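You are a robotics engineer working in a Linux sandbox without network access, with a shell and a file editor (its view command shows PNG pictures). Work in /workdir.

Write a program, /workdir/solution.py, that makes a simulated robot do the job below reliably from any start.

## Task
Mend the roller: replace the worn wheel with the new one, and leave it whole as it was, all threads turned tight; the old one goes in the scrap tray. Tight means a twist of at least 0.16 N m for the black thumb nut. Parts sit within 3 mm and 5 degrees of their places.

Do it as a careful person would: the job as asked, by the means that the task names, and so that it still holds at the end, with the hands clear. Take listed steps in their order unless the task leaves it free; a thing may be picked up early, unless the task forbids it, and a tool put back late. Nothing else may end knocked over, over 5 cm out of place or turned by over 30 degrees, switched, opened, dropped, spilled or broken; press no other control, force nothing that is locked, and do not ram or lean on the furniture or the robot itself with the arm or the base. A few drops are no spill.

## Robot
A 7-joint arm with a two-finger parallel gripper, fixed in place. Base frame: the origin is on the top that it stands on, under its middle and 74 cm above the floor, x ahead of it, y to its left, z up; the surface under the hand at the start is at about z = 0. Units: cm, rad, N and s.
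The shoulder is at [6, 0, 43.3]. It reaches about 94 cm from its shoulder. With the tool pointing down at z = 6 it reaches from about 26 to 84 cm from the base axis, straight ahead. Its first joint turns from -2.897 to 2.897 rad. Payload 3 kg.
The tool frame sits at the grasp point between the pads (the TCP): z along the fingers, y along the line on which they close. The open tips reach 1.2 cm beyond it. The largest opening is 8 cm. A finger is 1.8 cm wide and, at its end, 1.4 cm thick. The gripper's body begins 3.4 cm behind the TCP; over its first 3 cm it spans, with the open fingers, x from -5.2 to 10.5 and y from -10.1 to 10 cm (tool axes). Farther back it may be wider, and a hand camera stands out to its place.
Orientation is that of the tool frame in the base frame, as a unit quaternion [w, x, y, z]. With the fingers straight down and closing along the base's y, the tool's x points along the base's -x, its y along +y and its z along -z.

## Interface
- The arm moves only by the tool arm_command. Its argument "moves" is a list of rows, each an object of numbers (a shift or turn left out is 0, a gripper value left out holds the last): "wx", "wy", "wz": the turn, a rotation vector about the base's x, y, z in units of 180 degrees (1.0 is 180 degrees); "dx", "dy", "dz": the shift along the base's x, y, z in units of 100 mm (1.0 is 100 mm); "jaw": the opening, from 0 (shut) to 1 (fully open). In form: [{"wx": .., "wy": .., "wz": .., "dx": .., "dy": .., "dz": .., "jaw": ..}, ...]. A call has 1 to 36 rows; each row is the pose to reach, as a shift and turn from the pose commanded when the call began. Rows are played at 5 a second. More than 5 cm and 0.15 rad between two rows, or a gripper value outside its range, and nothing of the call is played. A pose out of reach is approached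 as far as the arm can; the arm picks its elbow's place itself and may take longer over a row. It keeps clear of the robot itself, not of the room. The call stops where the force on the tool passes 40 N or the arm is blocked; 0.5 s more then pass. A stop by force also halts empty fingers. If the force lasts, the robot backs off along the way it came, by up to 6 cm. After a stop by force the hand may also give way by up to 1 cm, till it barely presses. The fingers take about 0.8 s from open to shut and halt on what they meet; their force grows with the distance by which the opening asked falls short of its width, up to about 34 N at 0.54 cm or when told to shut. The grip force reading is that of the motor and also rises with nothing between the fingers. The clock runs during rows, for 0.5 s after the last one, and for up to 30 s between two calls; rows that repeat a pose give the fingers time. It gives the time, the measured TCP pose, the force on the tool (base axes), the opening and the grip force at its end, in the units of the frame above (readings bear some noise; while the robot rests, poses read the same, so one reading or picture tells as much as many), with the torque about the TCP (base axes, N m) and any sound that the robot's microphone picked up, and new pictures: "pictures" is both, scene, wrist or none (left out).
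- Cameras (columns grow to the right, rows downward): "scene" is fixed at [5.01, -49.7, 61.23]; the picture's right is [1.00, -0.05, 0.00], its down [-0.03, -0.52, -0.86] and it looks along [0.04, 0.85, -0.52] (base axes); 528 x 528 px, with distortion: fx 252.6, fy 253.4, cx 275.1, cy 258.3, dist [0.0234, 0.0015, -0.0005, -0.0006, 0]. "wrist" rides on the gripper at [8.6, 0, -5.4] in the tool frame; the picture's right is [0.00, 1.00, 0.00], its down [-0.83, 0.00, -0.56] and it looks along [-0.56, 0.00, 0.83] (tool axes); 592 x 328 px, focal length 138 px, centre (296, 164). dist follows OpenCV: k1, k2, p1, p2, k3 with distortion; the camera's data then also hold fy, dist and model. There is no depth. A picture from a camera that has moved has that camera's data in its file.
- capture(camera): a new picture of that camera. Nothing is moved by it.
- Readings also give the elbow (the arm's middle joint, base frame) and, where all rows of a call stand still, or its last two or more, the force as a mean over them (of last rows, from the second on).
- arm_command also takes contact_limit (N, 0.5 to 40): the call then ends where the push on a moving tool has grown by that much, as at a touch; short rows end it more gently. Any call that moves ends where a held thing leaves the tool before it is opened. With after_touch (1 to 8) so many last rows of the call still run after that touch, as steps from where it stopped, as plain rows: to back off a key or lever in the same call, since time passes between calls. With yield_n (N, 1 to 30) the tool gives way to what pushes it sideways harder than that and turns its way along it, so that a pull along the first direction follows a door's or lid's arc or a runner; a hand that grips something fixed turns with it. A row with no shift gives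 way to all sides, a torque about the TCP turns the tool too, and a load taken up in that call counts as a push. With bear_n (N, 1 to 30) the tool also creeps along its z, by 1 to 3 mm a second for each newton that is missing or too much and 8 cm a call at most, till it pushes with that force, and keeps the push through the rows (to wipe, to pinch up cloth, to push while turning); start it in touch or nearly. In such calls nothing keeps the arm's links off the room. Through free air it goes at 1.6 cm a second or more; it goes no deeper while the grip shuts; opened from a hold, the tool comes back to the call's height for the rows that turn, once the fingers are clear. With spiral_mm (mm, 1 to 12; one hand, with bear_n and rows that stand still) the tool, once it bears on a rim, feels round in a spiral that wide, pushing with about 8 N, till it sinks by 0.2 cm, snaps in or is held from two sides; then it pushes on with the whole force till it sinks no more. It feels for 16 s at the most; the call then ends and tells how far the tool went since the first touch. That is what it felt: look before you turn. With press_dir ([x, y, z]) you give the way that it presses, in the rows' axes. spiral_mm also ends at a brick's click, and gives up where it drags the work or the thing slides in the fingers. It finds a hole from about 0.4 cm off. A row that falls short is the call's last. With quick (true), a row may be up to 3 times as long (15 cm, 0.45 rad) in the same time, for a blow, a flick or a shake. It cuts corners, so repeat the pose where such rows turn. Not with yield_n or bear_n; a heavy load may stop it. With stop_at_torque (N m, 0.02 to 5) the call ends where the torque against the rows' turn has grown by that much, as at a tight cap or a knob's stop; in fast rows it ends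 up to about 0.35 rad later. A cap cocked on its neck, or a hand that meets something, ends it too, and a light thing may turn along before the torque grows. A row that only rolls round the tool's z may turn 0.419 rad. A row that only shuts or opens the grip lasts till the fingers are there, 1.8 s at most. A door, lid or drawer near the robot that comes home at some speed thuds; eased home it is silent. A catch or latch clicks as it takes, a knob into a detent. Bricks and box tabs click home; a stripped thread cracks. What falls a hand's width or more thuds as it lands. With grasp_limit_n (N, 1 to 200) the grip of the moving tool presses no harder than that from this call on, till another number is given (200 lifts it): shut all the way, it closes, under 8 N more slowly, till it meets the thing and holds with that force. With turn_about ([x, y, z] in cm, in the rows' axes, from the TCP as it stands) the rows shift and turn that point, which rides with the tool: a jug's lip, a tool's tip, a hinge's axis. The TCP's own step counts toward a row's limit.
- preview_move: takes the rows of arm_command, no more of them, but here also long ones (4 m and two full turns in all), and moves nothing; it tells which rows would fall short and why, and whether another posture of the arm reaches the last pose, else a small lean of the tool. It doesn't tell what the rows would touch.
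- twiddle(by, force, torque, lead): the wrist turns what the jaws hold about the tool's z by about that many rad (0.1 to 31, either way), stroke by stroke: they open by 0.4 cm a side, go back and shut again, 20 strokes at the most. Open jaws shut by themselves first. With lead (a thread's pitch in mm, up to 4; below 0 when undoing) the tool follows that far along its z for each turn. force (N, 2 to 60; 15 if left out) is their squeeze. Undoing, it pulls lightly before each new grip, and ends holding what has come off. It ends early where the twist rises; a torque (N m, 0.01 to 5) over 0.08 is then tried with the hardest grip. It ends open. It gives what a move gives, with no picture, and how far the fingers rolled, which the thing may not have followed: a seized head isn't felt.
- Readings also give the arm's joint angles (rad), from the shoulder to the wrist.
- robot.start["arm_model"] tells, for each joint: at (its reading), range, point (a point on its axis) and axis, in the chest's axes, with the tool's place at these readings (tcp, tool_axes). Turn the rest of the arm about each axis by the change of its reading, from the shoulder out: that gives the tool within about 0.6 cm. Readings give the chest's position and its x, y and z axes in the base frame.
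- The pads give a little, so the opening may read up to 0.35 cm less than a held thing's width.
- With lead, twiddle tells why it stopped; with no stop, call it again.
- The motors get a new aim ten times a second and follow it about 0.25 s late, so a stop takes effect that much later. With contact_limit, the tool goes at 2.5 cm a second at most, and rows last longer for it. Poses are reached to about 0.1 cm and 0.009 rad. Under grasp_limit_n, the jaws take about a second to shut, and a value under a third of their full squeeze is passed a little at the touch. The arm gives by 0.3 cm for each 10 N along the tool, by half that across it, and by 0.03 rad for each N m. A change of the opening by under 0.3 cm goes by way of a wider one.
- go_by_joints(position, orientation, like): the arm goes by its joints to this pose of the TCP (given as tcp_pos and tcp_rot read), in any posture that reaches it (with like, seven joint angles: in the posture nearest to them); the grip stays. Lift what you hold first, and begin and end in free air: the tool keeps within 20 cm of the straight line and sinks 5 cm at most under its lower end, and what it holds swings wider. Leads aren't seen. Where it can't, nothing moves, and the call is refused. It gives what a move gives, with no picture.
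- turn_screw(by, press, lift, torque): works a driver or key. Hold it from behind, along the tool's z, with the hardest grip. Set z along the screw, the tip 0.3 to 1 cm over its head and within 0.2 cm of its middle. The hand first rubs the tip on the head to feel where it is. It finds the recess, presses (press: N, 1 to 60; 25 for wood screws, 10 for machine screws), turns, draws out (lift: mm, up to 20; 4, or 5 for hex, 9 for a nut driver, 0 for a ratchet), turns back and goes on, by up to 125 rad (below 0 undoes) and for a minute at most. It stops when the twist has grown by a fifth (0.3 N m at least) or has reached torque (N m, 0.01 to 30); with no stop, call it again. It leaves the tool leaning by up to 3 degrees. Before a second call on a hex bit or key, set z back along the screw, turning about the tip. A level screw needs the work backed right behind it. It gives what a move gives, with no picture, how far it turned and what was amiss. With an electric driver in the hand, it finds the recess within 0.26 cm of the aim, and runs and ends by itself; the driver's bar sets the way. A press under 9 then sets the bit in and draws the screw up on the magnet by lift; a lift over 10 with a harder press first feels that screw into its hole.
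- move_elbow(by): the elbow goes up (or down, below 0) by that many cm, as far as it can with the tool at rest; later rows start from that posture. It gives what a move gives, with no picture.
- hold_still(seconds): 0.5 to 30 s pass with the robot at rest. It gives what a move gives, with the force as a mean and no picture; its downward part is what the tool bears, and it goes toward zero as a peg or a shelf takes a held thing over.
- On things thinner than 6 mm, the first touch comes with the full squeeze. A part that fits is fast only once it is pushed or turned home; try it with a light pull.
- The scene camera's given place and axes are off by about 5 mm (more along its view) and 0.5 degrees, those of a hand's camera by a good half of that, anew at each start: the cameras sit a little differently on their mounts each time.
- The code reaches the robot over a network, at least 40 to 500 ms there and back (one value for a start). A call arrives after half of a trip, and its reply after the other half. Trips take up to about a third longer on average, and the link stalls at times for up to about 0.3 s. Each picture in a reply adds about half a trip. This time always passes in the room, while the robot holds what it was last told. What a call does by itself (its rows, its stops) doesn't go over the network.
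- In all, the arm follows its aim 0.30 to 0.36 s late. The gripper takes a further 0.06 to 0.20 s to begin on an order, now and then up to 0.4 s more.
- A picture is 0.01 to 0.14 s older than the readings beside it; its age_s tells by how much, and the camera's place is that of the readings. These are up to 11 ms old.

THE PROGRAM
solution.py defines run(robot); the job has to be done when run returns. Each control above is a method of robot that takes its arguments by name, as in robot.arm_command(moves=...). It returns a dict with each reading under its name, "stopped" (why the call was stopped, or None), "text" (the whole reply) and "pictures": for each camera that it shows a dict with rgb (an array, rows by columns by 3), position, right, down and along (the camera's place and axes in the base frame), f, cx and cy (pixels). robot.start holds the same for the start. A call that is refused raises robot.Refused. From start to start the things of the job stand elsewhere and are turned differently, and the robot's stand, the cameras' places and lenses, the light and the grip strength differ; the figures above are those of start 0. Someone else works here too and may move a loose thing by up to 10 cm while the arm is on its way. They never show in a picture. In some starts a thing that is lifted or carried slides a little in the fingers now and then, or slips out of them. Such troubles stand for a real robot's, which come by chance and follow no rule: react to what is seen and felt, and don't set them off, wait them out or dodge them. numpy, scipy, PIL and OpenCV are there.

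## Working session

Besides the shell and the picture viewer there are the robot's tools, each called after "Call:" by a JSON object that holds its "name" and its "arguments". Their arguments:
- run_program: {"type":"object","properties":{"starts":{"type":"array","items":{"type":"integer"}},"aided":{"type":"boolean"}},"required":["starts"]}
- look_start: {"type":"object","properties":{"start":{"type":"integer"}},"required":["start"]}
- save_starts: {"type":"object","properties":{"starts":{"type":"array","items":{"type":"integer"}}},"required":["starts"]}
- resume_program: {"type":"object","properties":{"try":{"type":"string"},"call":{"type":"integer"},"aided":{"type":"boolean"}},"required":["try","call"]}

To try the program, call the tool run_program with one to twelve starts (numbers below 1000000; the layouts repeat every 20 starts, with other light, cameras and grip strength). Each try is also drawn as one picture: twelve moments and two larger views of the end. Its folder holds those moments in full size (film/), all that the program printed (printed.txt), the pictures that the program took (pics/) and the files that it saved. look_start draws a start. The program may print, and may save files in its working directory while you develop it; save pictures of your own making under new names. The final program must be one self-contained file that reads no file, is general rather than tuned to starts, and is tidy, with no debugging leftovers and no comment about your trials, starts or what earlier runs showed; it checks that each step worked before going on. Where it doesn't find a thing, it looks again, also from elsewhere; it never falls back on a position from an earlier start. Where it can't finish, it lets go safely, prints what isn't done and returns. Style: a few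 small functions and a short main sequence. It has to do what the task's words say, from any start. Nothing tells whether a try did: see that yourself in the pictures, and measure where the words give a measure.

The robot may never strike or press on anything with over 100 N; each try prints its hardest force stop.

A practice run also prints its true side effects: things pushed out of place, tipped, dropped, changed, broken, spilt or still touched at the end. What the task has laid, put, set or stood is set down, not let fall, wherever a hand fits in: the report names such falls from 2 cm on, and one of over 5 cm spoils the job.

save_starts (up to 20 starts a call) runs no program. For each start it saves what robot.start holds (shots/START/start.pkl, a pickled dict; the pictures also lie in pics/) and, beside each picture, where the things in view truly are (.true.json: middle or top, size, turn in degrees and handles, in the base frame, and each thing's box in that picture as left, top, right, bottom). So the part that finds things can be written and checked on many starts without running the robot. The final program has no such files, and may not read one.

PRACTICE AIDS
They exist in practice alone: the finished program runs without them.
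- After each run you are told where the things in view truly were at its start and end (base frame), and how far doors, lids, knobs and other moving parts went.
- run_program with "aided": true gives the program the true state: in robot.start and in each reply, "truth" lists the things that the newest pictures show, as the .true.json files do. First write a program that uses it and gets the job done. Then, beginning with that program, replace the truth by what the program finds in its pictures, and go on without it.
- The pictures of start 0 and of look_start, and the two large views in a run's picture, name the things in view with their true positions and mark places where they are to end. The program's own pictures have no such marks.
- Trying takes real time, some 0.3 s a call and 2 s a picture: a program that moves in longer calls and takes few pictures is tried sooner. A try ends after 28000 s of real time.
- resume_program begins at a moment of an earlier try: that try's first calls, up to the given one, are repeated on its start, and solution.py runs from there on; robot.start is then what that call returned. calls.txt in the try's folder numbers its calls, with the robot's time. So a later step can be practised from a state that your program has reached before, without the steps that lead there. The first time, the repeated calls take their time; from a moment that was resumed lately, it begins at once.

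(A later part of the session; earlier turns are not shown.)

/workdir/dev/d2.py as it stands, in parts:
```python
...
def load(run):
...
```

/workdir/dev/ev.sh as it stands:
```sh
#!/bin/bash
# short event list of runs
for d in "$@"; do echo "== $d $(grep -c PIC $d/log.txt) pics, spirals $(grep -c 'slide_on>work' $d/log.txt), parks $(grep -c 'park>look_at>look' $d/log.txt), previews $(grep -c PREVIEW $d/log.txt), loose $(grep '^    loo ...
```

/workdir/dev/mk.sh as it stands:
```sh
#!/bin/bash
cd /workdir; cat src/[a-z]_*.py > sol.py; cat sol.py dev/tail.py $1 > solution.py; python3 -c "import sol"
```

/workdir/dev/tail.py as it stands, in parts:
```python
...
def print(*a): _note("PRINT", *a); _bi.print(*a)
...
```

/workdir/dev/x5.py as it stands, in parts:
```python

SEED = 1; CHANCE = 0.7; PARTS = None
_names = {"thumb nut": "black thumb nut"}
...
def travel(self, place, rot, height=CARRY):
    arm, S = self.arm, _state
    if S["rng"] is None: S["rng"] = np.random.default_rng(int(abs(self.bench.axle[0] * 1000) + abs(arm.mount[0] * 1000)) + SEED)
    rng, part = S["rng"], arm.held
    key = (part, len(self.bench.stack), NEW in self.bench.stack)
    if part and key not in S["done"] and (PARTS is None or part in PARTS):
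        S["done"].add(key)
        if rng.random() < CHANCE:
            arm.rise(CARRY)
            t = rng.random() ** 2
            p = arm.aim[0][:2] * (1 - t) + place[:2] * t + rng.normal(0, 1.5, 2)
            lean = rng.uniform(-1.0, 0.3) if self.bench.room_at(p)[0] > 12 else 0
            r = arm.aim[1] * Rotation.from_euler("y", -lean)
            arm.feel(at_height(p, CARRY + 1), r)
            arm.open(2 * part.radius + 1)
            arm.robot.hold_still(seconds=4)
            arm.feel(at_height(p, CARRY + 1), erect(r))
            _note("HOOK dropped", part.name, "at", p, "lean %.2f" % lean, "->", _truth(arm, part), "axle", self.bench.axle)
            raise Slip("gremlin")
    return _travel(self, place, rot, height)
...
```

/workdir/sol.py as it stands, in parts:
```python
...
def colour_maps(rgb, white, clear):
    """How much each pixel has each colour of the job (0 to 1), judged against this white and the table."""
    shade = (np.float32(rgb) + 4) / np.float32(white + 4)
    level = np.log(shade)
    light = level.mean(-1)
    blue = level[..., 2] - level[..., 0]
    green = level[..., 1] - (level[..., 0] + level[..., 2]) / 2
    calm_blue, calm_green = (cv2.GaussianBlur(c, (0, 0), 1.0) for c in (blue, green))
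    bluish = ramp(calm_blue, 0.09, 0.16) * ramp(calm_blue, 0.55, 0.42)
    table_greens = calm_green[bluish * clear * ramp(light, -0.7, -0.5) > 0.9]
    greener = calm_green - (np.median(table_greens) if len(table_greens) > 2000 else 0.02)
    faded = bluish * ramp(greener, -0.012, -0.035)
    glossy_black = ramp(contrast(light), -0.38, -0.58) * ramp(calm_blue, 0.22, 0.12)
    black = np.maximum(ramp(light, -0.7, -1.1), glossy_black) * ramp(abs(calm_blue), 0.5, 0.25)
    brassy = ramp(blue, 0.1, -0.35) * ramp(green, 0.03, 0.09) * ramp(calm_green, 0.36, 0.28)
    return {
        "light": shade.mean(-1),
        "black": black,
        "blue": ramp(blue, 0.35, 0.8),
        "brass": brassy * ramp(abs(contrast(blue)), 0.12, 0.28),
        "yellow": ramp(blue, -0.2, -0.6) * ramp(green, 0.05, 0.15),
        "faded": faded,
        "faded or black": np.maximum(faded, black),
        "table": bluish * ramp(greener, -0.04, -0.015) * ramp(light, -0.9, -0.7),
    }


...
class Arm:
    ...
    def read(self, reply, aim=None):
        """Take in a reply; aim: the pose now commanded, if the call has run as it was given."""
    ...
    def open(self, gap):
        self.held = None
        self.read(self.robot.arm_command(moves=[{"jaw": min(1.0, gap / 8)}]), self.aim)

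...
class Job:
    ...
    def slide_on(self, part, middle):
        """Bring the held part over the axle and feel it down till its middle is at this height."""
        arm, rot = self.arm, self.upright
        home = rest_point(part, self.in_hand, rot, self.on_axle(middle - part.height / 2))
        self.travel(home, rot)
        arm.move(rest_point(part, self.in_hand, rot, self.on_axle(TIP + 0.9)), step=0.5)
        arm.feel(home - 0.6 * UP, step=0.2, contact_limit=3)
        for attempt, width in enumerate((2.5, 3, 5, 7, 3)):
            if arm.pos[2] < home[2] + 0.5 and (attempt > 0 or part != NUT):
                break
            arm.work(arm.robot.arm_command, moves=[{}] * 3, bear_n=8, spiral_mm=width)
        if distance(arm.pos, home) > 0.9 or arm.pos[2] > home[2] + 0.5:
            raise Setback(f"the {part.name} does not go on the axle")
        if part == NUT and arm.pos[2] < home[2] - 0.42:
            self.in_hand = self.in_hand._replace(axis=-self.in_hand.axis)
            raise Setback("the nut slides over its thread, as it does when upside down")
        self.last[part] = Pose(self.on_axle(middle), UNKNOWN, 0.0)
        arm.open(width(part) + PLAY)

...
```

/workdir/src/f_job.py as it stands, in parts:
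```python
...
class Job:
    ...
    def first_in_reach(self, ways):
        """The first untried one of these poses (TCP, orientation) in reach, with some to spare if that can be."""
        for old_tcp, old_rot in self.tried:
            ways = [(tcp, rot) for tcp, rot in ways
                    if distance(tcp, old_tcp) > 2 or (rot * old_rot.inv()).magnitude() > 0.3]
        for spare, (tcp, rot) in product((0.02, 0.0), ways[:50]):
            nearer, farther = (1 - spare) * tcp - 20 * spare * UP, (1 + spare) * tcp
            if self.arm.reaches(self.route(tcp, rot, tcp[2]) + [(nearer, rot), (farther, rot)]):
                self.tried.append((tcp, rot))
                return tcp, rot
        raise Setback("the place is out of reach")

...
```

Call:
{"name": "run_program", "arguments": {"starts": [27,25,30,35,21,22,24,33]}}

```text
start 27: the program crashed; ended at 454 s after 130 calls; force stops 0; side effects: lift wheel is still touched; picture: runs/024_start27/film.png
truly, at the start (base frame, cm): new wheel middle [74.0, 20.9, 1.9], turned -36.0 degrees; brass collar middle [67.7, 21.3, 10.2], turned -135.0 degrees; black thumb nut middle [67.7, 21.3, 11.6], turned -135.0 degrees; worn wheel middle [67.7, 21.3, 8.3], turned -135.0 degrees; scrap tray top [60.7, 7.2, 0.4], turned -135.0 degrees; brass terminal block middle [40.2, 7.2, 0.5], turned -132.0 degrees; scrap tray middle [60.7, 7.2, 1.5], turned -135.0 degrees
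truly, at the end (base frame, cm): new wheel middle [67.8, 21.3, 8.3], turned 131.0 degrees; brass collar middle [49.4, 38.5, 0.6], turned -114.0 degrees; black thumb nut middle [55.4, 35.6, 0.7], turned 52.0 degrees; worn wheel middle [60.8, 7.0, 1.7], turned 169.0 degrees; scrap tray top [60.7, 7.2, 0.4], turned -135.0 degrees; roller parts board middle [76.9, 31.9, 1.0], turned -135.0 degrees; scrap tray middle [60.7, 7.2, 1.5], turned -135.0 degrees; roller leaflet middle [81.3, 1.2, 13.3], turned -135.0 degrees; brass terminal block middle [40.2, 7.2, 0.5], turned -132.0 degrees
Traceback (most recent call last):
  File "solution.py", line 1056, in run
    try: _run(_Spy(robot))
         ~~~~^^^^^^^^^^^^^
  File "solution.py", line 1007, in run
    persist(arm, lambda: job.shift(*to_do[0][1:]))
    ~~~~~~~^^^^^^^^^^^^^^^^^^^^^^^^^^^^^^^^^^^^^^^
  File "solution.py", line 688, in persist
    return step()
  File "solution.py", line 1007, in <lambda>
    persist(arm, lambda: job.shift(*to_do[0][1:]))
                         ~~~~~~~~~^^^^^^^^^^^^^^^
  File "solution.py", line 969, in shift
    deliver(self, part)
    ~~~~~~~^^^^^^^^^^^^
  File "solution.py", line 948, in mount
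    self.slide_on(part, part.seat + (THREAD if part == NUT else 0.0))
    ~~~~~~~~~~~~~^^^^^^^^^^^^^^^^^^^^^^^^^^^^^^^^^^^^^^^^^^^^^^^^^^^^
  File "solution.py", line 932, in slide_on
    arm.open(width(part) + PLAY)
             ~~~~~^^^^^^
TypeError: 'int' object is not callable

start 25: the program ran to its end; ended at 691 s after 867 calls; force stops 0; side effects: none; picture: runs/024_start25/film.png
truly, at the start (base frame, cm): new wheel middle [77.0, 39.3, 1.8], turned 167.0 degrees; black thumb nut middle [64.2, 24.9, 11.6], turned -135.0 degrees; worn wheel middle [64.2, 24.9, 8.3], turned -135.0 degrees; scrap tray top [57.1, 10.7, 0.4], turned -135.0 degrees; scrap tray middle [57.1, 10.7, 1.5], turned -135.0 degrees; bypass diode middle [41.6, 1.6, 1.5], turned -135.0 degrees; brass terminal block middle [36.6, 10.7, 0.5], turned -132.0 degrees; bypass diode middle [38.4, -1.6, 1.5], turned 45.0 degrees; brass terminal block middle [33.1, 7.2, 0.5], turned -137.0 degrees; white breather vent middle [42.1, -5.4, 1.5], turned -135.0 degrees; diode board middle [40.2, -3.4, 0.6], turned -135.0 degrees; bypass diode middle [35.1, -4.9, 1.5], turned -135.0 degrees; brass terminal block middle [29.6, 3.7, 0.5], turned -135.0 degrees; brass terminal block middle [26.0, 0.1, 0.5], turned -131.0 degrees; roller leaflet middle [80.0, 6.7, 13.3], turned -131.0 degrees; roller parts board middle [68.7, 36.0, 1.0], turned -104.0 degrees
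truly, at the end (base frame, cm): new wheel middle [83.8, 43.2, 1.3], turned 167.0 degrees; brass collar middle [43.5, 37.3, 0.6], turned -115.0 degrees; black thumb nut middle [49.9, 37.2, 0.7], turned 37.0 degrees; worn wheel middle [57.1, 10.9, 1.7], turned -52.0 degrees; scrap tray top [57.1, 10.7, 0.4], turned -135.0 degrees; roller parts board middle [68.7, 36.0, 1.0], turned -104.0 degrees; roller leaflet middle [80.0, 6.7, 13.3], turned -131.0 degrees; scrap tray middle [57.1, 10.7, 1.5], turned -135.0 degrees
Setback: the new wheel is no longer where it lay.
Setback: the place is out of reach.
Setback: the place is out of reach.
Setback: the place is out of reach.
Setback: the place is out of reach.
Setback: the place is out of reach.
Setback: the place is out of reach.
Setback: the place is out of reach.
Stopped, as the place is out of reach. Not done: fit the new wheel; fit the collar; screw the thumb nut on tight.

start 30: the program crashed; ended at 449 s after 128 calls; force stops 0; side effects: lift wheel is still touched; picture: runs/024_start30/film.png
truly, at the start (base frame, cm): new wheel middle [68.5, 25.7, 1.9], turned 68.0 degrees; black thumb nut middle [53.6, 21.3, 11.6], turned -135.0 degrees; worn wheel middle [53.6, 21.3, 8.3], turned -135.0 degrees; scrap tray top [46.5, 7.2, 0.4], turned -135.0 degrees; scrap tray middle [46.5, 7.2, 1.5], turned -135.0 degrees; roller leaflet middle [70.9, 3.4, 13.3], turned -134.0 degrees; bypass diode middle [31.0, -1.9, 1.5], turned -135.0 degrees; brass terminal block middle [26.0, 7.2, 0.5], turned -132.0 degrees; roller parts board middle [59.4, 31.4, 1.0], turned -121.0 degrees; bypass diode middle [27.8, -5.2, 1.5], turned 45.0 degrees; white breather vent middle [31.5, -8.9, 1.5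], turned -135.0 degrees; brass terminal block middle [22.5, 3.7, 0.5], turned -137.0 degrees; diode board middle [29.6, -6.9, 0.6], turned -135.0 degrees; bypass diode middle [24.5, -8.4, 1.5], turned -135.0 degrees
truly, at the end (base frame, cm): new wheel middle [53.6, 21.3, 8.3], turned 115.0 degrees; brass collar middle [32.8, 33.7, 0.6], turned -111.0 degrees; black thumb nut middle [39.3, 33.7, 0.7], turned 52.0 degrees; worn wheel middle [46.5, 7.3, 1.7], turned -148.0 degrees; scrap tray top [46.5, 7.2, 0.4], turned -135.0 degrees; roller parts board middle [59.4, 31.4, 1.0], turned -121.0 degrees; scrap tray middle [46.5, 7.2, 1.5], turned -135.0 degrees; roller leaflet middle [70.9, 3.4, 13.3], turned -134.0 degrees; brass terminal block middle [26.0, 7.2, 0.5], turned -132.0 degrees; bypass diode middle [31.0, -1.9, 1.5], turned -135.0 degrees; brass terminal block middle [22.5, 3.7, 0.5], turned -137.0 degrees; bypass diode middle [27.8, -5.2, 1.5], turned 45.0 degrees; diode board middle [29.6, -6.9, 0.6], turned -135.0 degrees; white breather vent middle [31.5, -8.9, 1.5], turned -135.0 degrees; brass terminal block middle [19.0, 0.1, 0.5], turned -135.0 degrees; bypass diode middle [24.5, -8.4, 1.5], turned -135.0 degrees
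Traceback (most recent call last):
  File "solution.py", line 1056, in run
    try: _run(_Spy(robot))
         ~~~~^^^^^^^^^^^^^
  File "solution.py", line 1007, in run
    persist(arm, lambda: job.shift(*to_do[0][1:]))
    ~~~~~~~^^^^^^^^^^^^^^^^^^^^^^^^^^^^^^^^^^^^^^^
  File "solution.py", line 688, in persist
    return step()
  File "solution.py", line 1007, in <lambda>
    persist(arm, lambda: job.shift(*to_do[0][1:]))
                         ~~~~~~~~~^^^^^^^^^^^^^^^
  File "solution.py", line 969, in shift
    deliver(self, part)
    ~~~~~~~^^^^^^^^^^^^
  File "solution.py", line 948, in mount
    self.slide_on(part, part.seat + (THREAD if part == NUT else 0.0))
    ~~~~~~~~~~~~~^^^^^^^^^^^^^^^^^^^^^^^^^^^^^^^^^^^^^^^^^^^^^^^^^^^^
  File "solution.py", line 932, in slide_on
    arm.open(width(part) + PLAY)
             ~~~~~^^^^^^
TypeError: 'int' object is not callable

start 35: the program crashed; ended at 488 s after 129 calls; force stops 0; side effects: lift wheel is still touched; picture: runs/024_start35/film.png
truly, at the start (base frame, cm): new wheel middle [69.1, -22.7, 1.8], turned 38.0 degrees; brass collar middle [63.0, -27.8, 10.2], turned 180.0 degrees; black thumb nut middle [63.0, -27.8, 11.6], turned 180.0 degrees; worn wheel middle [63.0, -27.8, 8.3], turned -180.0 degrees; scrap tray top [48.0, -32.8, 0.4], turned 180.0 degrees; junction box leaflet middle [7.0, -53.7, 13.3], turned 180.0 degrees; white breather vent middle [26.0, -33.6, 1.5], turned -180.0 degrees; bypass diode middle [21.4, -28.3, 1.5], turned -180.0 degrees; diode board middle [26.0, -30.8, 0.6], turned -180.0 degrees; bypass diode middle [26.0, -28.3, 1.5], turned 0.0 degrees
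truly, at the end (base frame, cm): new wheel middle [63.0, -27.8, 8.3], turned 3.0 degrees; brass collar middle [47.4, -14.1, 0.6], turned -172.0 degrees; black thumb nut middle [53.4, -11.3, 0.7], turned -1.0 degrees; worn wheel middle [48.0, -32.9, 1.7], turned 110.0 degrees; scrap tray top [48.0, -32.8, 0.4], turned 180.0 degrees; roller parts board middle [77.0, -26.8, 1.0], turned -180.0 degrees; scrap tray middle [48.0, -32.8, 1.5], turned 180.0 degrees; roller leaflet middle [60.5, -51.5, 13.3], turned 179.0 degrees
Traceback (most recent call last):
  File "solution.py", line 1056, in run
    try: _run(_Spy(robot))
         ~~~~^^^^^^^^^^^^^
  File "solution.py", line 1007, in run
    persist(arm, lambda: job.shift(*to_do[0][1:]))
    ~~~~~~~^^^^^^^^^^^^^^^^^^^^^^^^^^^^^^^^^^^^^^^
  File "solution.py", line 688, in persist
    return step()
  File "solution.py", line 1007, in <lambda>
    persist(arm, lambda: job.shift(*to_do[0][1:]))
                         ~~~~~~~~~^^^^^^^^^^^^^^^
  File "solution.py", line 969, in shift
    deliver(self, part)
    ~~~~~~~^^^^^^^^^^^^
  File "solution.py", line 948, in mount
    self.slide_on(part, part.seat + (THREAD if part == NUT else 0.0))
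    ~~~~~~~~~~~~~^^^^^^^^^^^^^^^^^^^^^^^^^^^^^^^^^^^^^^^^^^^^^^^^^^^^
  File "solution.py", line 932, in slide_on
    arm.open(width(part) + PLAY)
             ~~~~~^^^^^^
TypeError: 'int' object is not callable

start 21: the program crashed; ended at 392 s after 101 calls; force stops 0; side effects: lift wheel is still touched; picture: runs/024_start21/film.png
truly, at the start (base frame, cm): new wheel middle [71.0, 30.7, 2.1], turned 164.0 degrees; brass collar middle [60.7, 21.3, 10.2], turned -135.0 degrees; black thumb nut middle [60.7, 21.3, 11.6], turned -135.0 degrees; worn wheel middle [60.7, 21.3, 8.3], turned -135.0 degrees; scrap tray top [53.6, 7.2, 0.4], turned -135.0 degrees; white breather vent middle [38.6, -8.9, 1.5], turned -135.0 degrees; junction box leaflet middle [39.4, -36.5, 13.3], turned -135.0 degrees; bypass diode middle [34.9, -5.2, 1.5], turned 45.0 degrees; diode board middle [36.6, -6.9, 0.6], turned -135.0 degrees; bypass diode middle [31.6, -8.4, 1.5], turned -135.0 degrees; bypass diode middle [38.1, -1.9, 1.5], turned -135.0 degrees; junction box housing middle [21.1, -18.2, 2.1], turned -135.0 degrees; brass terminal block middle [26.0, 0.1, 0.5], turned -135.0 degrees; scrap tray middle [53.6, 7.2, 1.5], turned -135.0 degrees; brass terminal block middle [29.6, 3.7, 0.5], turned -137.0 degrees; brass terminal block middle [22.5, -3.4, 0.5], turned -131.0 degrees
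truly, at the end (base frame, cm): new wheel middle [60.7, 21.3, 8.3], turned 130.0 degrees; brass collar middle [45.5, 29.8, 0.6], turned -121.0 degrees; black thumb nut middle [48.3, 35.7, 0.7], turned 52.0 degrees; worn wheel middle [53.6, 7.2, 1.7], turned -147.0 degrees; scrap tray top [53.6, 7.2, 0.4], turned -135.0 degrees; scrap tray middle [53.6, 7.2, 1.5], turned -135.0 degrees; roller parts board middle [66.1, 38.1, 1.0], turned -123.0 degrees; roller leaflet middle [77.8, 3.7, 13.3], turned -134.0 degrees; brass terminal block middle [33.1, 7.2, 0.5], turned -132.0 degrees; brass terminal block middle [29.6, 3.7, 0.5], turned -137.0 degrees; diode board middle [36.6, -6.9, 0.6], turned -135.0 degrees; brass terminal block middle [26.0, 0.1, 0.5], turned -135.0 degrees
Traceback (most recent call last):
  File "solution.py", line 1056, in run
    try: _run(_Spy(robot))
         ~~~~^^^^^^^^^^^^^
  File "solution.py", line 1007, in run
    persist(arm, lambda: job.shift(*to_do[0][1:]))
    ~~~~~~~^^^^^^^^^^^^^^^^^^^^^^^^^^^^^^^^^^^^^^^
  File "solution.py", line 688, in persist
    return step()
  File "solution.py", line 1007, in <lambda>
    persist(arm, lambda: job.shift(*to_do[0][1:]))
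                         ~~~~~~~~~^^^^^^^^^^^^^^^
  File "solution.py", line 969, in shift
    deliver(self, part)
    ~~~~~~~^^^^^^^^^^^^
  File "solution.py", line 948, in mount
    self.slide_on(part, part.seat + (THREAD if part == NUT else 0.0))
    ~~~~~~~~~~~~~^^^^^^^^^^^^^^^^^^^^^^^^^^^^^^^^^^^^^^^^^^^^^^^^^^^^
  File "solution.py", line 932, in slide_on
    arm.open(width(part) + PLAY)
             ~~~~~^^^^^^
TypeError: 'float' object is not callable

start 22: the program crashed; ended at 392 s after 102 calls; force stops 0; side effects: lift wheel is still touched; picture: runs/024_start22/film.png
truly, at the start (base frame, cm): new wheel middle [70.7, 36.3, 2.1], turned 7.0 degrees; brass collar middle [64.2, 24.9, 10.2], turned -135.0 degrees; black thumb nut middle [64.2, 24.9, 11.6], turned -135.0 degrees; worn wheel middle [64.2, 24.9, 8.3], turned -135.0 degrees; scrap tray top [57.1, 10.7, 0.4], turned -135.0 degrees; white breather vent middle [42.1, -5.4, 1.5], turned -135.0 degrees; bypass diode middle [41.6, 1.6, 1.5], turned -135.0 degrees; bypass diode middle [38.4, -1.6, 1.5], turned 45.0 degrees; diode board middle [40.2, -3.4, 0.6], turned -135.0 degrees; bypass diode middle [35.1, -4.9, 1.5], turned -135.0 degrees; scrap tray middle [57.1, 10.7, 1.5], turned -135.0 degrees; brass terminal block middle [36.6, 10.7, 0.5], turned -132.0 degrees; brass terminal block middle [33.1, 7.2, 0.5], turned -137.0 degrees; brass terminal block middle [29.6, 3.7, 0.5], turned -135.0 degrees; junction box leaflet middle [42.9, -33.0, 13.3], turned -135.0 degrees; roller leaflet middle [78.7, 6.3, 13.3], turned -135.0 degrees
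truly, at the end (base frame, cm): new wheel middle [64.2, 24.9, 8.3], turned 16.0 degrees; brass collar middle [49.0, 33.3, 0.6], turned -122.0 degrees; black thumb nut middle [51.8, 39.3, 0.7], turned 32.0 degrees; worn wheel middle [57.3, 10.7, 1.7], turned 155.0 degrees; scrap tray top [57.1, 10.7, 0.4], turned -135.0 degrees; roller parts board middle [75.1, 34.9, 1.0], turned -152.0 degrees; scrap tray middle [57.1, 10.7, 1.5], turned -135.0 degrees; roller leaflet middle [78.7, 6.3, 13.3], turned -135.0 degrees; brass terminal block middle [36.6, 10.7, 0.5], turned -132.0 degrees; bypass diode middle [41.6, 1.6, 1.5], turned -135.0 degrees; brass terminal block middle [33.1, 7.2, 0.5], turned -137.0 degrees; bypass diode middle [38.4, -1.6, 1.5], turned 45.0 degrees; diode board middle [40.2, -3.4, 0.6], turned -135.0 degrees; white breather vent middle [42.1, -5.4, 1.5], turned -135.0 degrees
Traceback (most recent call last):
  File "solution.py", line 1056, in run
    try: _run(_Spy(robot))
         ~~~~^^^^^^^^^^^^^
  File "solution.py", line 1007, in run
    persist(arm, lambda: job.shift(*to_do[0][1:]))
    ~~~~~~~^^^^^^^^^^^^^^^^^^^^^^^^^^^^^^^^^^^^^^^
  File "solution.py", line 688, in persist
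    return step()
  File "solution.py", line 1007, in <lambda>
    persist(arm, lambda: job.shift(*to_do[0][1:]))
                         ~~~~~~~~~^^^^^^^^^^^^^^^
  File "solution.py", line 969, in shift
    deliver(self, part)
    ~~~~~~~^^^^^^^^^^^^
  File "solution.py", line 948, in mount
    self.slide_on(part, part.seat + (THREAD if part == NUT else 0.0))
    ~~~~~~~~~~~~~^^^^^^^^^^^^^^^^^^^^^^^^^^^^^^^^^^^^^^^^^^^^^^^^^^^^
  File "solution.py", line 932, in slide_on
    arm.open(width(part) + PLAY)
             ~~~~~^^^^^^
TypeError: 'int' object is not callable

start 24: the program crashed; ended at 401 s after 100 calls; force stops 0; side effects: lift wheel is still touched; picture: runs/024_start24/film.png
truly, at the start (base frame, cm): new wheel middle [44.1, 41.5, 1.3], turned 133.0 degrees; brass collar middle [53.6, 28.4, 10.2], turned -135.0 degrees; black thumb nut middle [53.6, 28.4, 11.6], turned -135.0 degrees; worn wheel middle [53.6, 28.4, 8.3], turned -135.0 degrees; scrap tray top [46.5, 14.3, 0.4], turned -135.0 degrees; roller leaflet middle [69.0, 10.2, 13.3], turned -134.0 degrees; junction box leaflet middle [32.3, -29.5, 13.3], turned -135.0 degrees; scrap tray middle [46.5, 14.3, 1.5], turned -135.0 degrees; diode board middle [29.6, 0.1, 0.6], turned -135.0 degrees
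truly, at the end (base frame, cm): new wheel middle [53.6, 28.4, 8.3], turned 147.0 degrees; brass collar middle [28.7, 28.4, 0.6], turned -118.0 degrees; black thumb nut middle [34.9, 31.2, 0.7], turned 42.0 degrees; worn wheel middle [46.6, 14.3, 1.7], turned 154.0 degrees; roller parts board middle [62.8, 39.0, 1.0], turned -135.0 degrees; scrap tray middle [46.5, 14.3, 1.5], turned -135.0 degrees; roller leaflet middle [69.0, 10.2, 13.3], turned -134.0 degrees; brass terminal block middle [26.0, 14.3, 0.5], turned -132.0 degrees
Traceback (most recent call last):
  File "solution.py", line 1056, in run
    try: _run(_Spy(robot))
         ~~~~^^^^^^^^^^^^^
  File "solution.py", line 1007, in run
    persist(arm, lambda: job.shift(*to_do[0][1:]))
    ~~~~~~~^^^^^^^^^^^^^^^^^^^^^^^^^^^^^^^^^^^^^^^
  File "solution.py", line 688, in persist
    return step()
  File "solution.py", line 1007, in <lambda>
    persist(arm, lambda: job.shift(*to_do[0][1:]))
                         ~~~~~~~~~^^^^^^^^^^^^^^^
  File "solution.py", line 969, in shift
    deliver(self, part)
    ~~~~~~~^^^^^^^^^^^^
  File "solution.py", line 948, in mount
    self.slide_on(part, part.seat + (THREAD if part == NUT else 0.0))
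    ~~~~~~~~~~~~~^^^^^^^^^^^^^^^^^^^^^^^^^^^^^^^^^^^^^^^^^^^^^^^^^^^^
  File "solution.py", line 932, in slide_on
    arm.open(width(part) + PLAY)
             ~~~~~^^^^^^
TypeError: 'int' object is not callable

start 33: the program crashed; ended at 408 s after 101 calls; force stops 0; side effects: lift wheel is still touched; picture: runs/024_start33/film.png
truly, at the start (base frame, cm): new wheel middle [40.8, 33.2, 1.3], turned 152.0 degrees; brass collar middle [53.6, 28.4, 10.2], turned -135.0 degrees; black thumb nut middle [53.6, 28.4, 11.6], turned -135.0 degrees; worn wheel middle [53.6, 28.4, 8.3], turned -135.0 degrees; scrap tray top [46.5, 14.3, 0.4], turned -135.0 degrees; brass terminal block middle [26.0, 14.3, 0.5], turned -132.0 degrees; scrap tray middle [46.5, 14.3, 1.5], turned -135.0 degrees; brass terminal block middle [22.5, 10.7, 0.5], turned -137.0 degrees
truly, at the end (base frame, cm): new wheel middle [53.6, 28.4, 8.3], turned -144.0 degrees; brass collar middle [38.0, 42.0, 0.6], turned -116.0 degrees; black thumb nut middle [44.0, 44.8, 0.7], turned 45.0 degrees; worn wheel middle [46.7, 14.3, 1.7], turned 168.0 degrees; scrap tray top [46.5, 14.3, 0.4], turned -135.0 degrees; roller parts board middle [62.8, 39.0, 1.0], turned -135.0 degrees; scrap tray middle [46.5, 14.3, 1.5], turned -135.0 degrees; roller leaflet middle [70.2, 12.0, 13.3], turned -134.0 degrees; brass terminal block middle [26.0, 14.3, 0.5], turned -132.0 degrees
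Traceback (most recent call last):
  File "solution.py", line 1056, in run
    try: _run(_Spy(robot))
         ~~~~^^^^^^^^^^^^^
  File "solution.py", line 1007, in run
    persist(arm, lambda: job.shift(*to_do[0][1:]))
    ~~~~~~~^^^^^^^^^^^^^^^^^^^^^^^^^^^^^^^^^^^^^^^
  File "solution.py", line 688, in persist
    return step()
  File "solution.py", line 1007, in <lambda>
    persist(arm, lambda: job.shift(*to_do[0][1:]))
                         ~~~~~~~~~^^^^^^^^^^^^^^^
  File "solution.py", line 969, in shift
    deliver(self, part)
    ~~~~~~~^^^^^^^^^^^^
  File "solution.py", line 948, in mount
    self.slide_on(part, part.seat + (THREAD if part == NUT else 0.0))
    ~~~~~~~~~~~~~^^^^^^^^^^^^^^^^^^^^^^^^^^^^^^^^^^^^^^^^^^^^^^^^^^^^
  File "solution.py", line 932, in slide_on
    arm.open(width(part) + PLAY)
             ~~~~~^^^^^^
TypeError: 'int' object is not callable
```

```bash
cd /workdir && python3 - <<'EOF'
p='src/f_job.py'; s=open(p).read()
s=s.replace("for attempt, width in enumerate((2.5","for attempt, spiral in enumerate((2.5").replace("spiral_mm=width","spiral_mm=spiral")
open(p,'w').write(s)
EOF
cat > dev/shadow.py <<'EOF'
"""locals that shadow module names; unused module names; long lines"""
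import ast,sys,re
src=open('/workdir/sol.py').read(); t=ast.parse(src)
G=set()
for n in t.body:
    if isinstance(n,(ast.FunctionDef,ast.ClassDef)): G.add(n.name)
    elif isinstance(n,ast.Assign): G|={x.id for x in n.targets if isinstance(x,ast.Name)}
    elif isinstance(n,(ast.Import,ast.ImportFrom)): G|={(a.asname or a.name) for a in n.names}
import builtins
for f in ast.walk(t):
    if isinstance(f,(ast.FunctionDef,ast.Lambda)):
        loc={a.arg for a in f.args.args}|{x.id for x in ast.walk(f) if isinstance(x,ast.Name) and isinstance(x.ctx,ast.Store)}
        for n in loc&G: print('shadow',getattr(f,'name','lambda'),n)
allloc={a.arg for a in ast.walk(t) if isinstance(a,ast.arg)}|{x.id for x in ast.walk(t) if isinstance(x,ast.Name) and isinstance(x.ctx,ast.Store)}|{x.name for x in ast.walk(t) if isinstance(x,(ast.FunctionDef,ast.ExceptHandler))}
for x in ast.walk(t):
    if isinstance(x,ast.Name) and isinstance(x.ctx,ast.Load) and x.id not in G|allloc and not hasattr(builtins,x.id): print('undefined',x.id,x.lineno)
names=G|{f.name for f in ast.walk(t) if isinstance(f,ast.FunctionDef)}
for n in names:
    if len(re.findall(r'\b'+n+r'\b',src))<2 and not n.startswith('__') : print('unused',n)
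attrs={x.attr for x in ast.walk(t) if isinstance(x,ast.Attribute) and isinstance(x.ctx,ast.Store)}|{f.name for f in ast.walk(t) if isinstance(f,ast.FunctionDef)}
for x in ast.walk(t):
    if isinstance(x,ast.Attribute) and ast.unparse(x.value) in('self','arm','bench','self.arm','self.bench','job','view') and x.attr not in attrs: print('no attr',ast.unparse(x),x.lineno)
for k,l in enumerate(src.split('\n')):
    if len(l)>120: print('long',k+1,len(l))
EOF
sed -i 's#python3 -c "import sol"#python3 -c "import sol"; python3 dev/shadow.py#' dev/mk.sh; dev/mk.sh
python3 - <<'EOF'
import pickle,numpy as np
L=pickle.load(open('/workdir/runs/024_start25/log.pkl','rb'))
st=L[0][2]; print({k:v for k,v in st.items() if k not in('pictures','text','arm_model')}); 
for k,v in st['arm_model'].items(): print(k,np.round(v,3).tolist())
EOF
grep PREVIEW runs/024_start25/log.txt | tail -3 | cut -c1-400; grep -E "loose new|part new wheel 3" runs/024_start25/log.txt | head -5
```

```text
{'stopped': None, 'clock': 0.0, 'tcp_pos': [47.3, 13.41, 32.57], 'tcp_rot': [0.0, 0.0, 1.0, 0.0], 'wrist_force': [0.4, 0.3, 0.1], 'ft_torque': [0.06, 0.04, 0.0], 'finger_gap': 8.0, 'grip_force': 0.0, 'joint angles': [0.267, -0.18, 0.049, 2.574, 0.012, 0.747, 0.305], 'elbow': [8.25, 0.99, 75.92], 'chest position': [-0.0, -0.02, 43.28], 'chest axes': [[1.0, -0.0002, 0.0], [0.0002, 1.0, 0.0], [0.0, 0.0, 1.0]]}
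at [0.267, -0.179, 0.048, 2.574, 0.013, 0.746, 0.305]
range [[-2.862, 2.862], [-1.728, 1.728], [-2.862, 2.862], [0.105, 3.037], [-2.862, 2.862], [-0.576, 3.124], [-3.648, 2.077]]
point [[6.0, 0.0, 0.0], [6.0, 0.0, 0.0], [0.57, -1.49, 31.1], [8.29, 1.04, 32.57], [38.9, 10.79, 9.98], [38.9, 10.79, 9.98], [47.3, 13.44, -0.72]]
axis [[0.0, 0.0, 1.0], [-0.264, 0.964, 0.0], [-0.172, -0.047, 0.984], [-0.309, 0.951, -0.009], [0.648, 0.204, -0.734], [-0.3, 0.954, 0.0], [0.0, 0.0, -1.0]]
864 fetch>pick_up>first_in_reach>reaches PREVIEW would fall short: row 6, 7, 8, 9, 10 (row 6: the arm is stretched; short by 3.6 cm and 0.0 rad; no clear posture reaches the last pose from here)
865 fetch>pick_up>first_in_reach>reaches PREVIEW would fall short: row 3, 4, 5, 6 (row 3: the arm is stretched; short by 8.4 cm and 0.0 rad; no clear posture reaches the last pose from here)
866 fetch>pick_up>first_in_reach>reaches PREVIEW would fall short: row 4, 5, 6, 7 (row 4: the arm is stretched; short by 7.5 cm and 0.0 rad; no clear posture reaches the last pose from here)
    loose new wheel 2 [77.02 39.39  1.76] tilt 12 match 0.91
    part new wheel 3 [77.01 38.82  0.8 ] tilt 28 match 0.00
    loose new wheel 2 [83.82 43.2   1.33] tilt 2 match 0.87
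    loose new wheel 2 [83.81 43.18  1.37] tilt 0 match 0.88
    loose new wheel 2 [83.82 43.18  1.33] tilt 0 match 0.87Traceback (most recent call last):
  File "<stdin>", line 4, in <module>
    return _wrapfunc(a, 'round', decimals=decimals, out=out)
    return _wrapit(obj, method, *args, **kwds)
    result = getattr(arr, method)(*args, **kwds)
numpy._core._exceptions._UFuncOutputCastingError: Cannot cast ufunc 'multiply' output from dtype('float64') to dtype('bool') with casting rule 'same_kind'
```

```bash
cd /workdir && python3 - <<'EOF'
p='src/f_job.py'; s=open(p).read()
a="product((0.02, 0.0), ways[:50])"
assert a in s; s=s.replace(a,"product((0.015, 0.0), ways)")
open(p,'w').write(s)
EOF
dev/mk.sh
```

```text
(no output)
```

Call:
{"name": "run_program", "arguments": {"starts": [47,45]}}

```text
start 47: the program ran to its end; ended at 838 s after 200 calls; force stops 0; side effects: none; picture: runs/025_start47/film.png
truly, at the start (base frame, cm): new wheel middle [74.0, 20.9, 1.9], turned -36.0 degrees; brass collar middle [67.7, 21.3, 10.2], turned -135.0 degrees; black thumb nut middle [67.7, 21.3, 11.6], turned -135.0 degrees; worn wheel middle [67.7, 21.3, 8.3], turned -135.0 degrees; scrap tray top [60.7, 7.2, 0.4], turned -135.0 degrees; brass terminal block middle [40.2, 7.2, 0.5], turned -132.0 degrees; scrap tray middle [60.7, 7.2, 1.5], turned -135.0 degrees; bypass diode middle [45.2, -1.9, 1.5], turned -135.0 degrees; brass terminal block middle [36.6, 3.7, 0.5], turned -137.0 degrees; bypass diode middle [41.9, -5.2, 1.5], turned 45.0 degrees; brass terminal block middle [33.1, 0.1, 0.5], turned -135.0 degrees; diode board middle [43.7, -6.9, 0.6], turned -135.0 degrees; white breather vent middle [45.7, -8.9, 1.5], turned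 -135.0 degrees; bypass diode middle [38.7, -8.4, 1.5], turned -135.0 degrees; brass terminal block middle [29.6, -3.4, 0.5], turned -131.0 degrees; roller leaflet middle [81.3, 1.2, 13.3], turned -135.0 degrees
truly, at the end (base frame, cm): new wheel middle [67.8, 21.3, 8.3], turned 161.0 degrees; brass collar middle [67.8, 21.3, 10.2], turned -133.0 degrees; black thumb nut middle [67.7, 21.3, 11.6], turned 17.0 degrees; worn wheel middle [60.9, 7.0, 1.7], turned 155.0 degrees; scrap tray top [60.7, 7.2, 0.4], turned -135.0 degrees; scrap tray middle [60.7, 7.2, 1.5], turned -135.0 degrees; roller leaflet middle [81.3, 1.2, 13.3], turned -135.0 degrees; bypass diode middle [45.2, -1.9, 1.5], turned -135.0 degrees; brass terminal block middle [40.2, 7.2, 0.5], turned -132.0 degrees; bypass diode middle [41.9, -5.2, 1.5], turned 45.0 degrees; white breather vent middle [45.7, -8.9, 1.5], turned -135.0 degrees; diode board middle [43.7, -6.9, 0.6], turned -135.0 degrees; roller parts board middle [76.9, 31.9, 1.0], turned -135.0 degrees
Setback: the new wheel is no longer where it lay.
Done: the new wheel is on, the nut is tight and the worn wheel is in the scrap tray.

start 45: the program ran to its end; ended at 883 s after 233 calls; force stops 0; side effects: none; picture: runs/025_start45/film.png
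truly, at the start (base frame, cm): new wheel middle [77.0, 39.3, 1.8], turned 167.0 degrees; brass collar middle [64.2, 24.9, 10.2], turned -135.0 degrees; black thumb nut middle [64.2, 24.9, 11.6], turned -135.0 degrees; worn wheel middle [64.2, 24.9, 8.3], turned -135.0 degrees; scrap tray top [57.1, 10.7, 0.4], turned -135.0 degrees; scrap tray middle [57.1, 10.7, 1.5], turned -135.0 degrees; brass terminal block middle [36.6, 10.7, 0.5], turned -132.0 degrees; bypass diode middle [41.6, 1.6, 1.5], turned -135.0 degrees; roller leaflet middle [80.0, 6.7, 13.3], turned -131.0 degrees; roller parts board middle [68.7, 36.0, 1.0], turned -104.0 degrees; brass terminal block middle [33.1, 7.2, 0.5], turned -137.0 degrees; bypass diode middle [38.4, -1.6, 1.5], turned 45.0 degrees; white breather vent middle [42.1, -5.4, 1.5], turned -135.0 degrees; diode board middle [40.2, -3.4, 0.6], turned -135.0 degrees
truly, at the end (base frame, cm): new wheel middle [64.2, 24.9, 8.3], turned 16.0 degrees; brass collar middle [64.2, 24.9, 10.2], turned -129.0 degrees; black thumb nut middle [64.2, 24.9, 11.6], turned 32.0 degrees; worn wheel middle [57.2, 10.7, 1.7], turned -55.0 degrees; scrap tray top [57.2, 10.7, 0.4], turned -135.0 degrees; scrap tray middle [57.2, 10.7, 1.5], turned -135.0 degrees; roller leaflet middle [80.0, 6.7, 13.3], turned -131.0 degrees; bypass diode middle [41.6, 1.6, 1.5], turned -135.0 degrees; brass terminal block middle [36.6, 10.7, 0.5], turned -132.0 degrees; bypass diode middle [38.4, -1.6, 1.5], turned 45.0 degrees; white breather vent middle [42.1, -5.4, 1.5], turned -135.0 degrees; diode board middle [40.2, -3.4, 0.6], turned -135.0 degrees; brass terminal block middle [33.1, 7.2, 0.5], turned -137.0 degrees; bypass diode middle [35.1, -4.9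, 1.5], turned -135.0 degrees; roller parts board middle [68.7, 36.0, 1.0], turned -104.0 degrees; brass terminal block middle [29.6, 3.7, 0.5], turned -135.0 degrees
Setback: the brass collar left the fingers.
Done: the new wheel is on, the nut is tight and the worn wheel is in the scrap tray.
```

```bash
cd /workdir; dev/ev.sh runs/025_*; grep -E "find_tray" runs/025_*/log.txt | sed 's/np.float64//g;s/np.float32//g' | cut -c1-150; grep -c straighten runs/025_*/log.txt; grep -B3 -A3 "left the fingers" runs/025_start45/log.txt | cut -c1-200
```

```text
== runs/025_start45 42 pics, spirals 2, parks 3, previews 24, loose 0/0.68 0/0.69 0/0.69 0/0.68 13/0.90 1/0.91 0/0.87 0/0.91 , seats 8.25/0.90 9.99/0.62 11.65/0.83 , rolled 37.262
PRINT Setback: the brass collar left the fingers.
== runs/025_start47 39 pics, spirals 2, parks 3, previews 9, loose 14/0.77 1/0.90 1/0.90 0/0.84 0/0.88 , seats 8.29/0.89 10.09/0.62 11.72/0.80 , rolled 38.101
PRINT Setback: the new wheel is no longer where it lay.
runs/025_start45/log.txt:    find_tray Tray(centre=array([57.37, 10.65]), yaw=(2.3540491612358037), match=(0.87653583))
runs/025_start45/log.txt:    find_tray Tray(centre=array([57.27, 10.72]), yaw=(2.3495525340587102), match=(0.89039326))
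runs/025_start45/log.txt:    find_tray Tray(centre=array([57.17, 10.79]), yaw=(2.358195603302758), match=(0.68420565))
runs/025_start45/log.txt:    find_tray Tray(centre=array([57.13, 10.78]), yaw=(2.3536935419429676), match=(0.4164751))
runs/025_start45/log.txt:    find_tray Tray(centre=array([57.13, 10.76]), yaw=(2.351235926420556), match=(0.56061447))
runs/025_start47/log.txt:    find_tray Tray(centre=array([60.88,  7.18]), yaw=(2.3458827637301725), match=(0.87975776))
runs/025_start47/log.txt:    find_tray Tray(centre=array([60.69,  7.48]), yaw=(2.3518914996947906), match=(0.90064687))
runs/025_start47/log.txt:    find_tray Tray(centre=array([60.8 ,  7.03]), yaw=(2.349054385394337), match=(0.6515918))
runs/025_start47/log.txt:    find_tray Tray(centre=array([60.89,  6.98]), yaw=(2.3582623386489074), match=(0.39183727))
runs/025_start47/log.txt:    find_tray Tray(centre=array([60.82,  7.07]), yaw=(2.356988011657773), match=(0.5276213))
runs/025_start45/log.txt:1
runs/025_start47/log.txt:1
48 fetch>take_off 10 293.3 [64.36, 24.73, 14.59] gap 0.0 F [0.0, 0.2, 0.7]  stopped in row 10: the held thing left the tool; the command
49 open 1 294.9 [64.35, 24.73, 14.58] gap 3.78 F [1.0, 0.0, 0.0]  
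50  hold_still 297.8 [64.35, 24.73, 14.58] gap 3.78 F [0.4, 0.5, 0.2]  
PRINT Setback: the brass collar left the fingers.
51 clear_hand>rise 4 299.7 [64.19, 24.82, 16.92] gap 3.78 F [-0.3, 0.5, -0.4]  
52 fetch>find>vantages>look_at>travel 3 301.3 [64.18, 24.81, 16.9] gap 3.78 F [0.0, 0.9, 0.4]  
53 fetch>find>vantages>look_at>look PIC
```

```bash
cd /workdir && sed -i 's/SEED = 1; CHANCE = 0.7/SEED = 2; CHANCE = 0.5/; s/lean = rng.uniform(-1.0, 0.3)/lean = rng.uniform(-0.5, 0.3)/; s/CARRY + 1/CARRY/g' dev/x5.py && dev/mk.sh dev/x5.py
```

```text
(no output)
```

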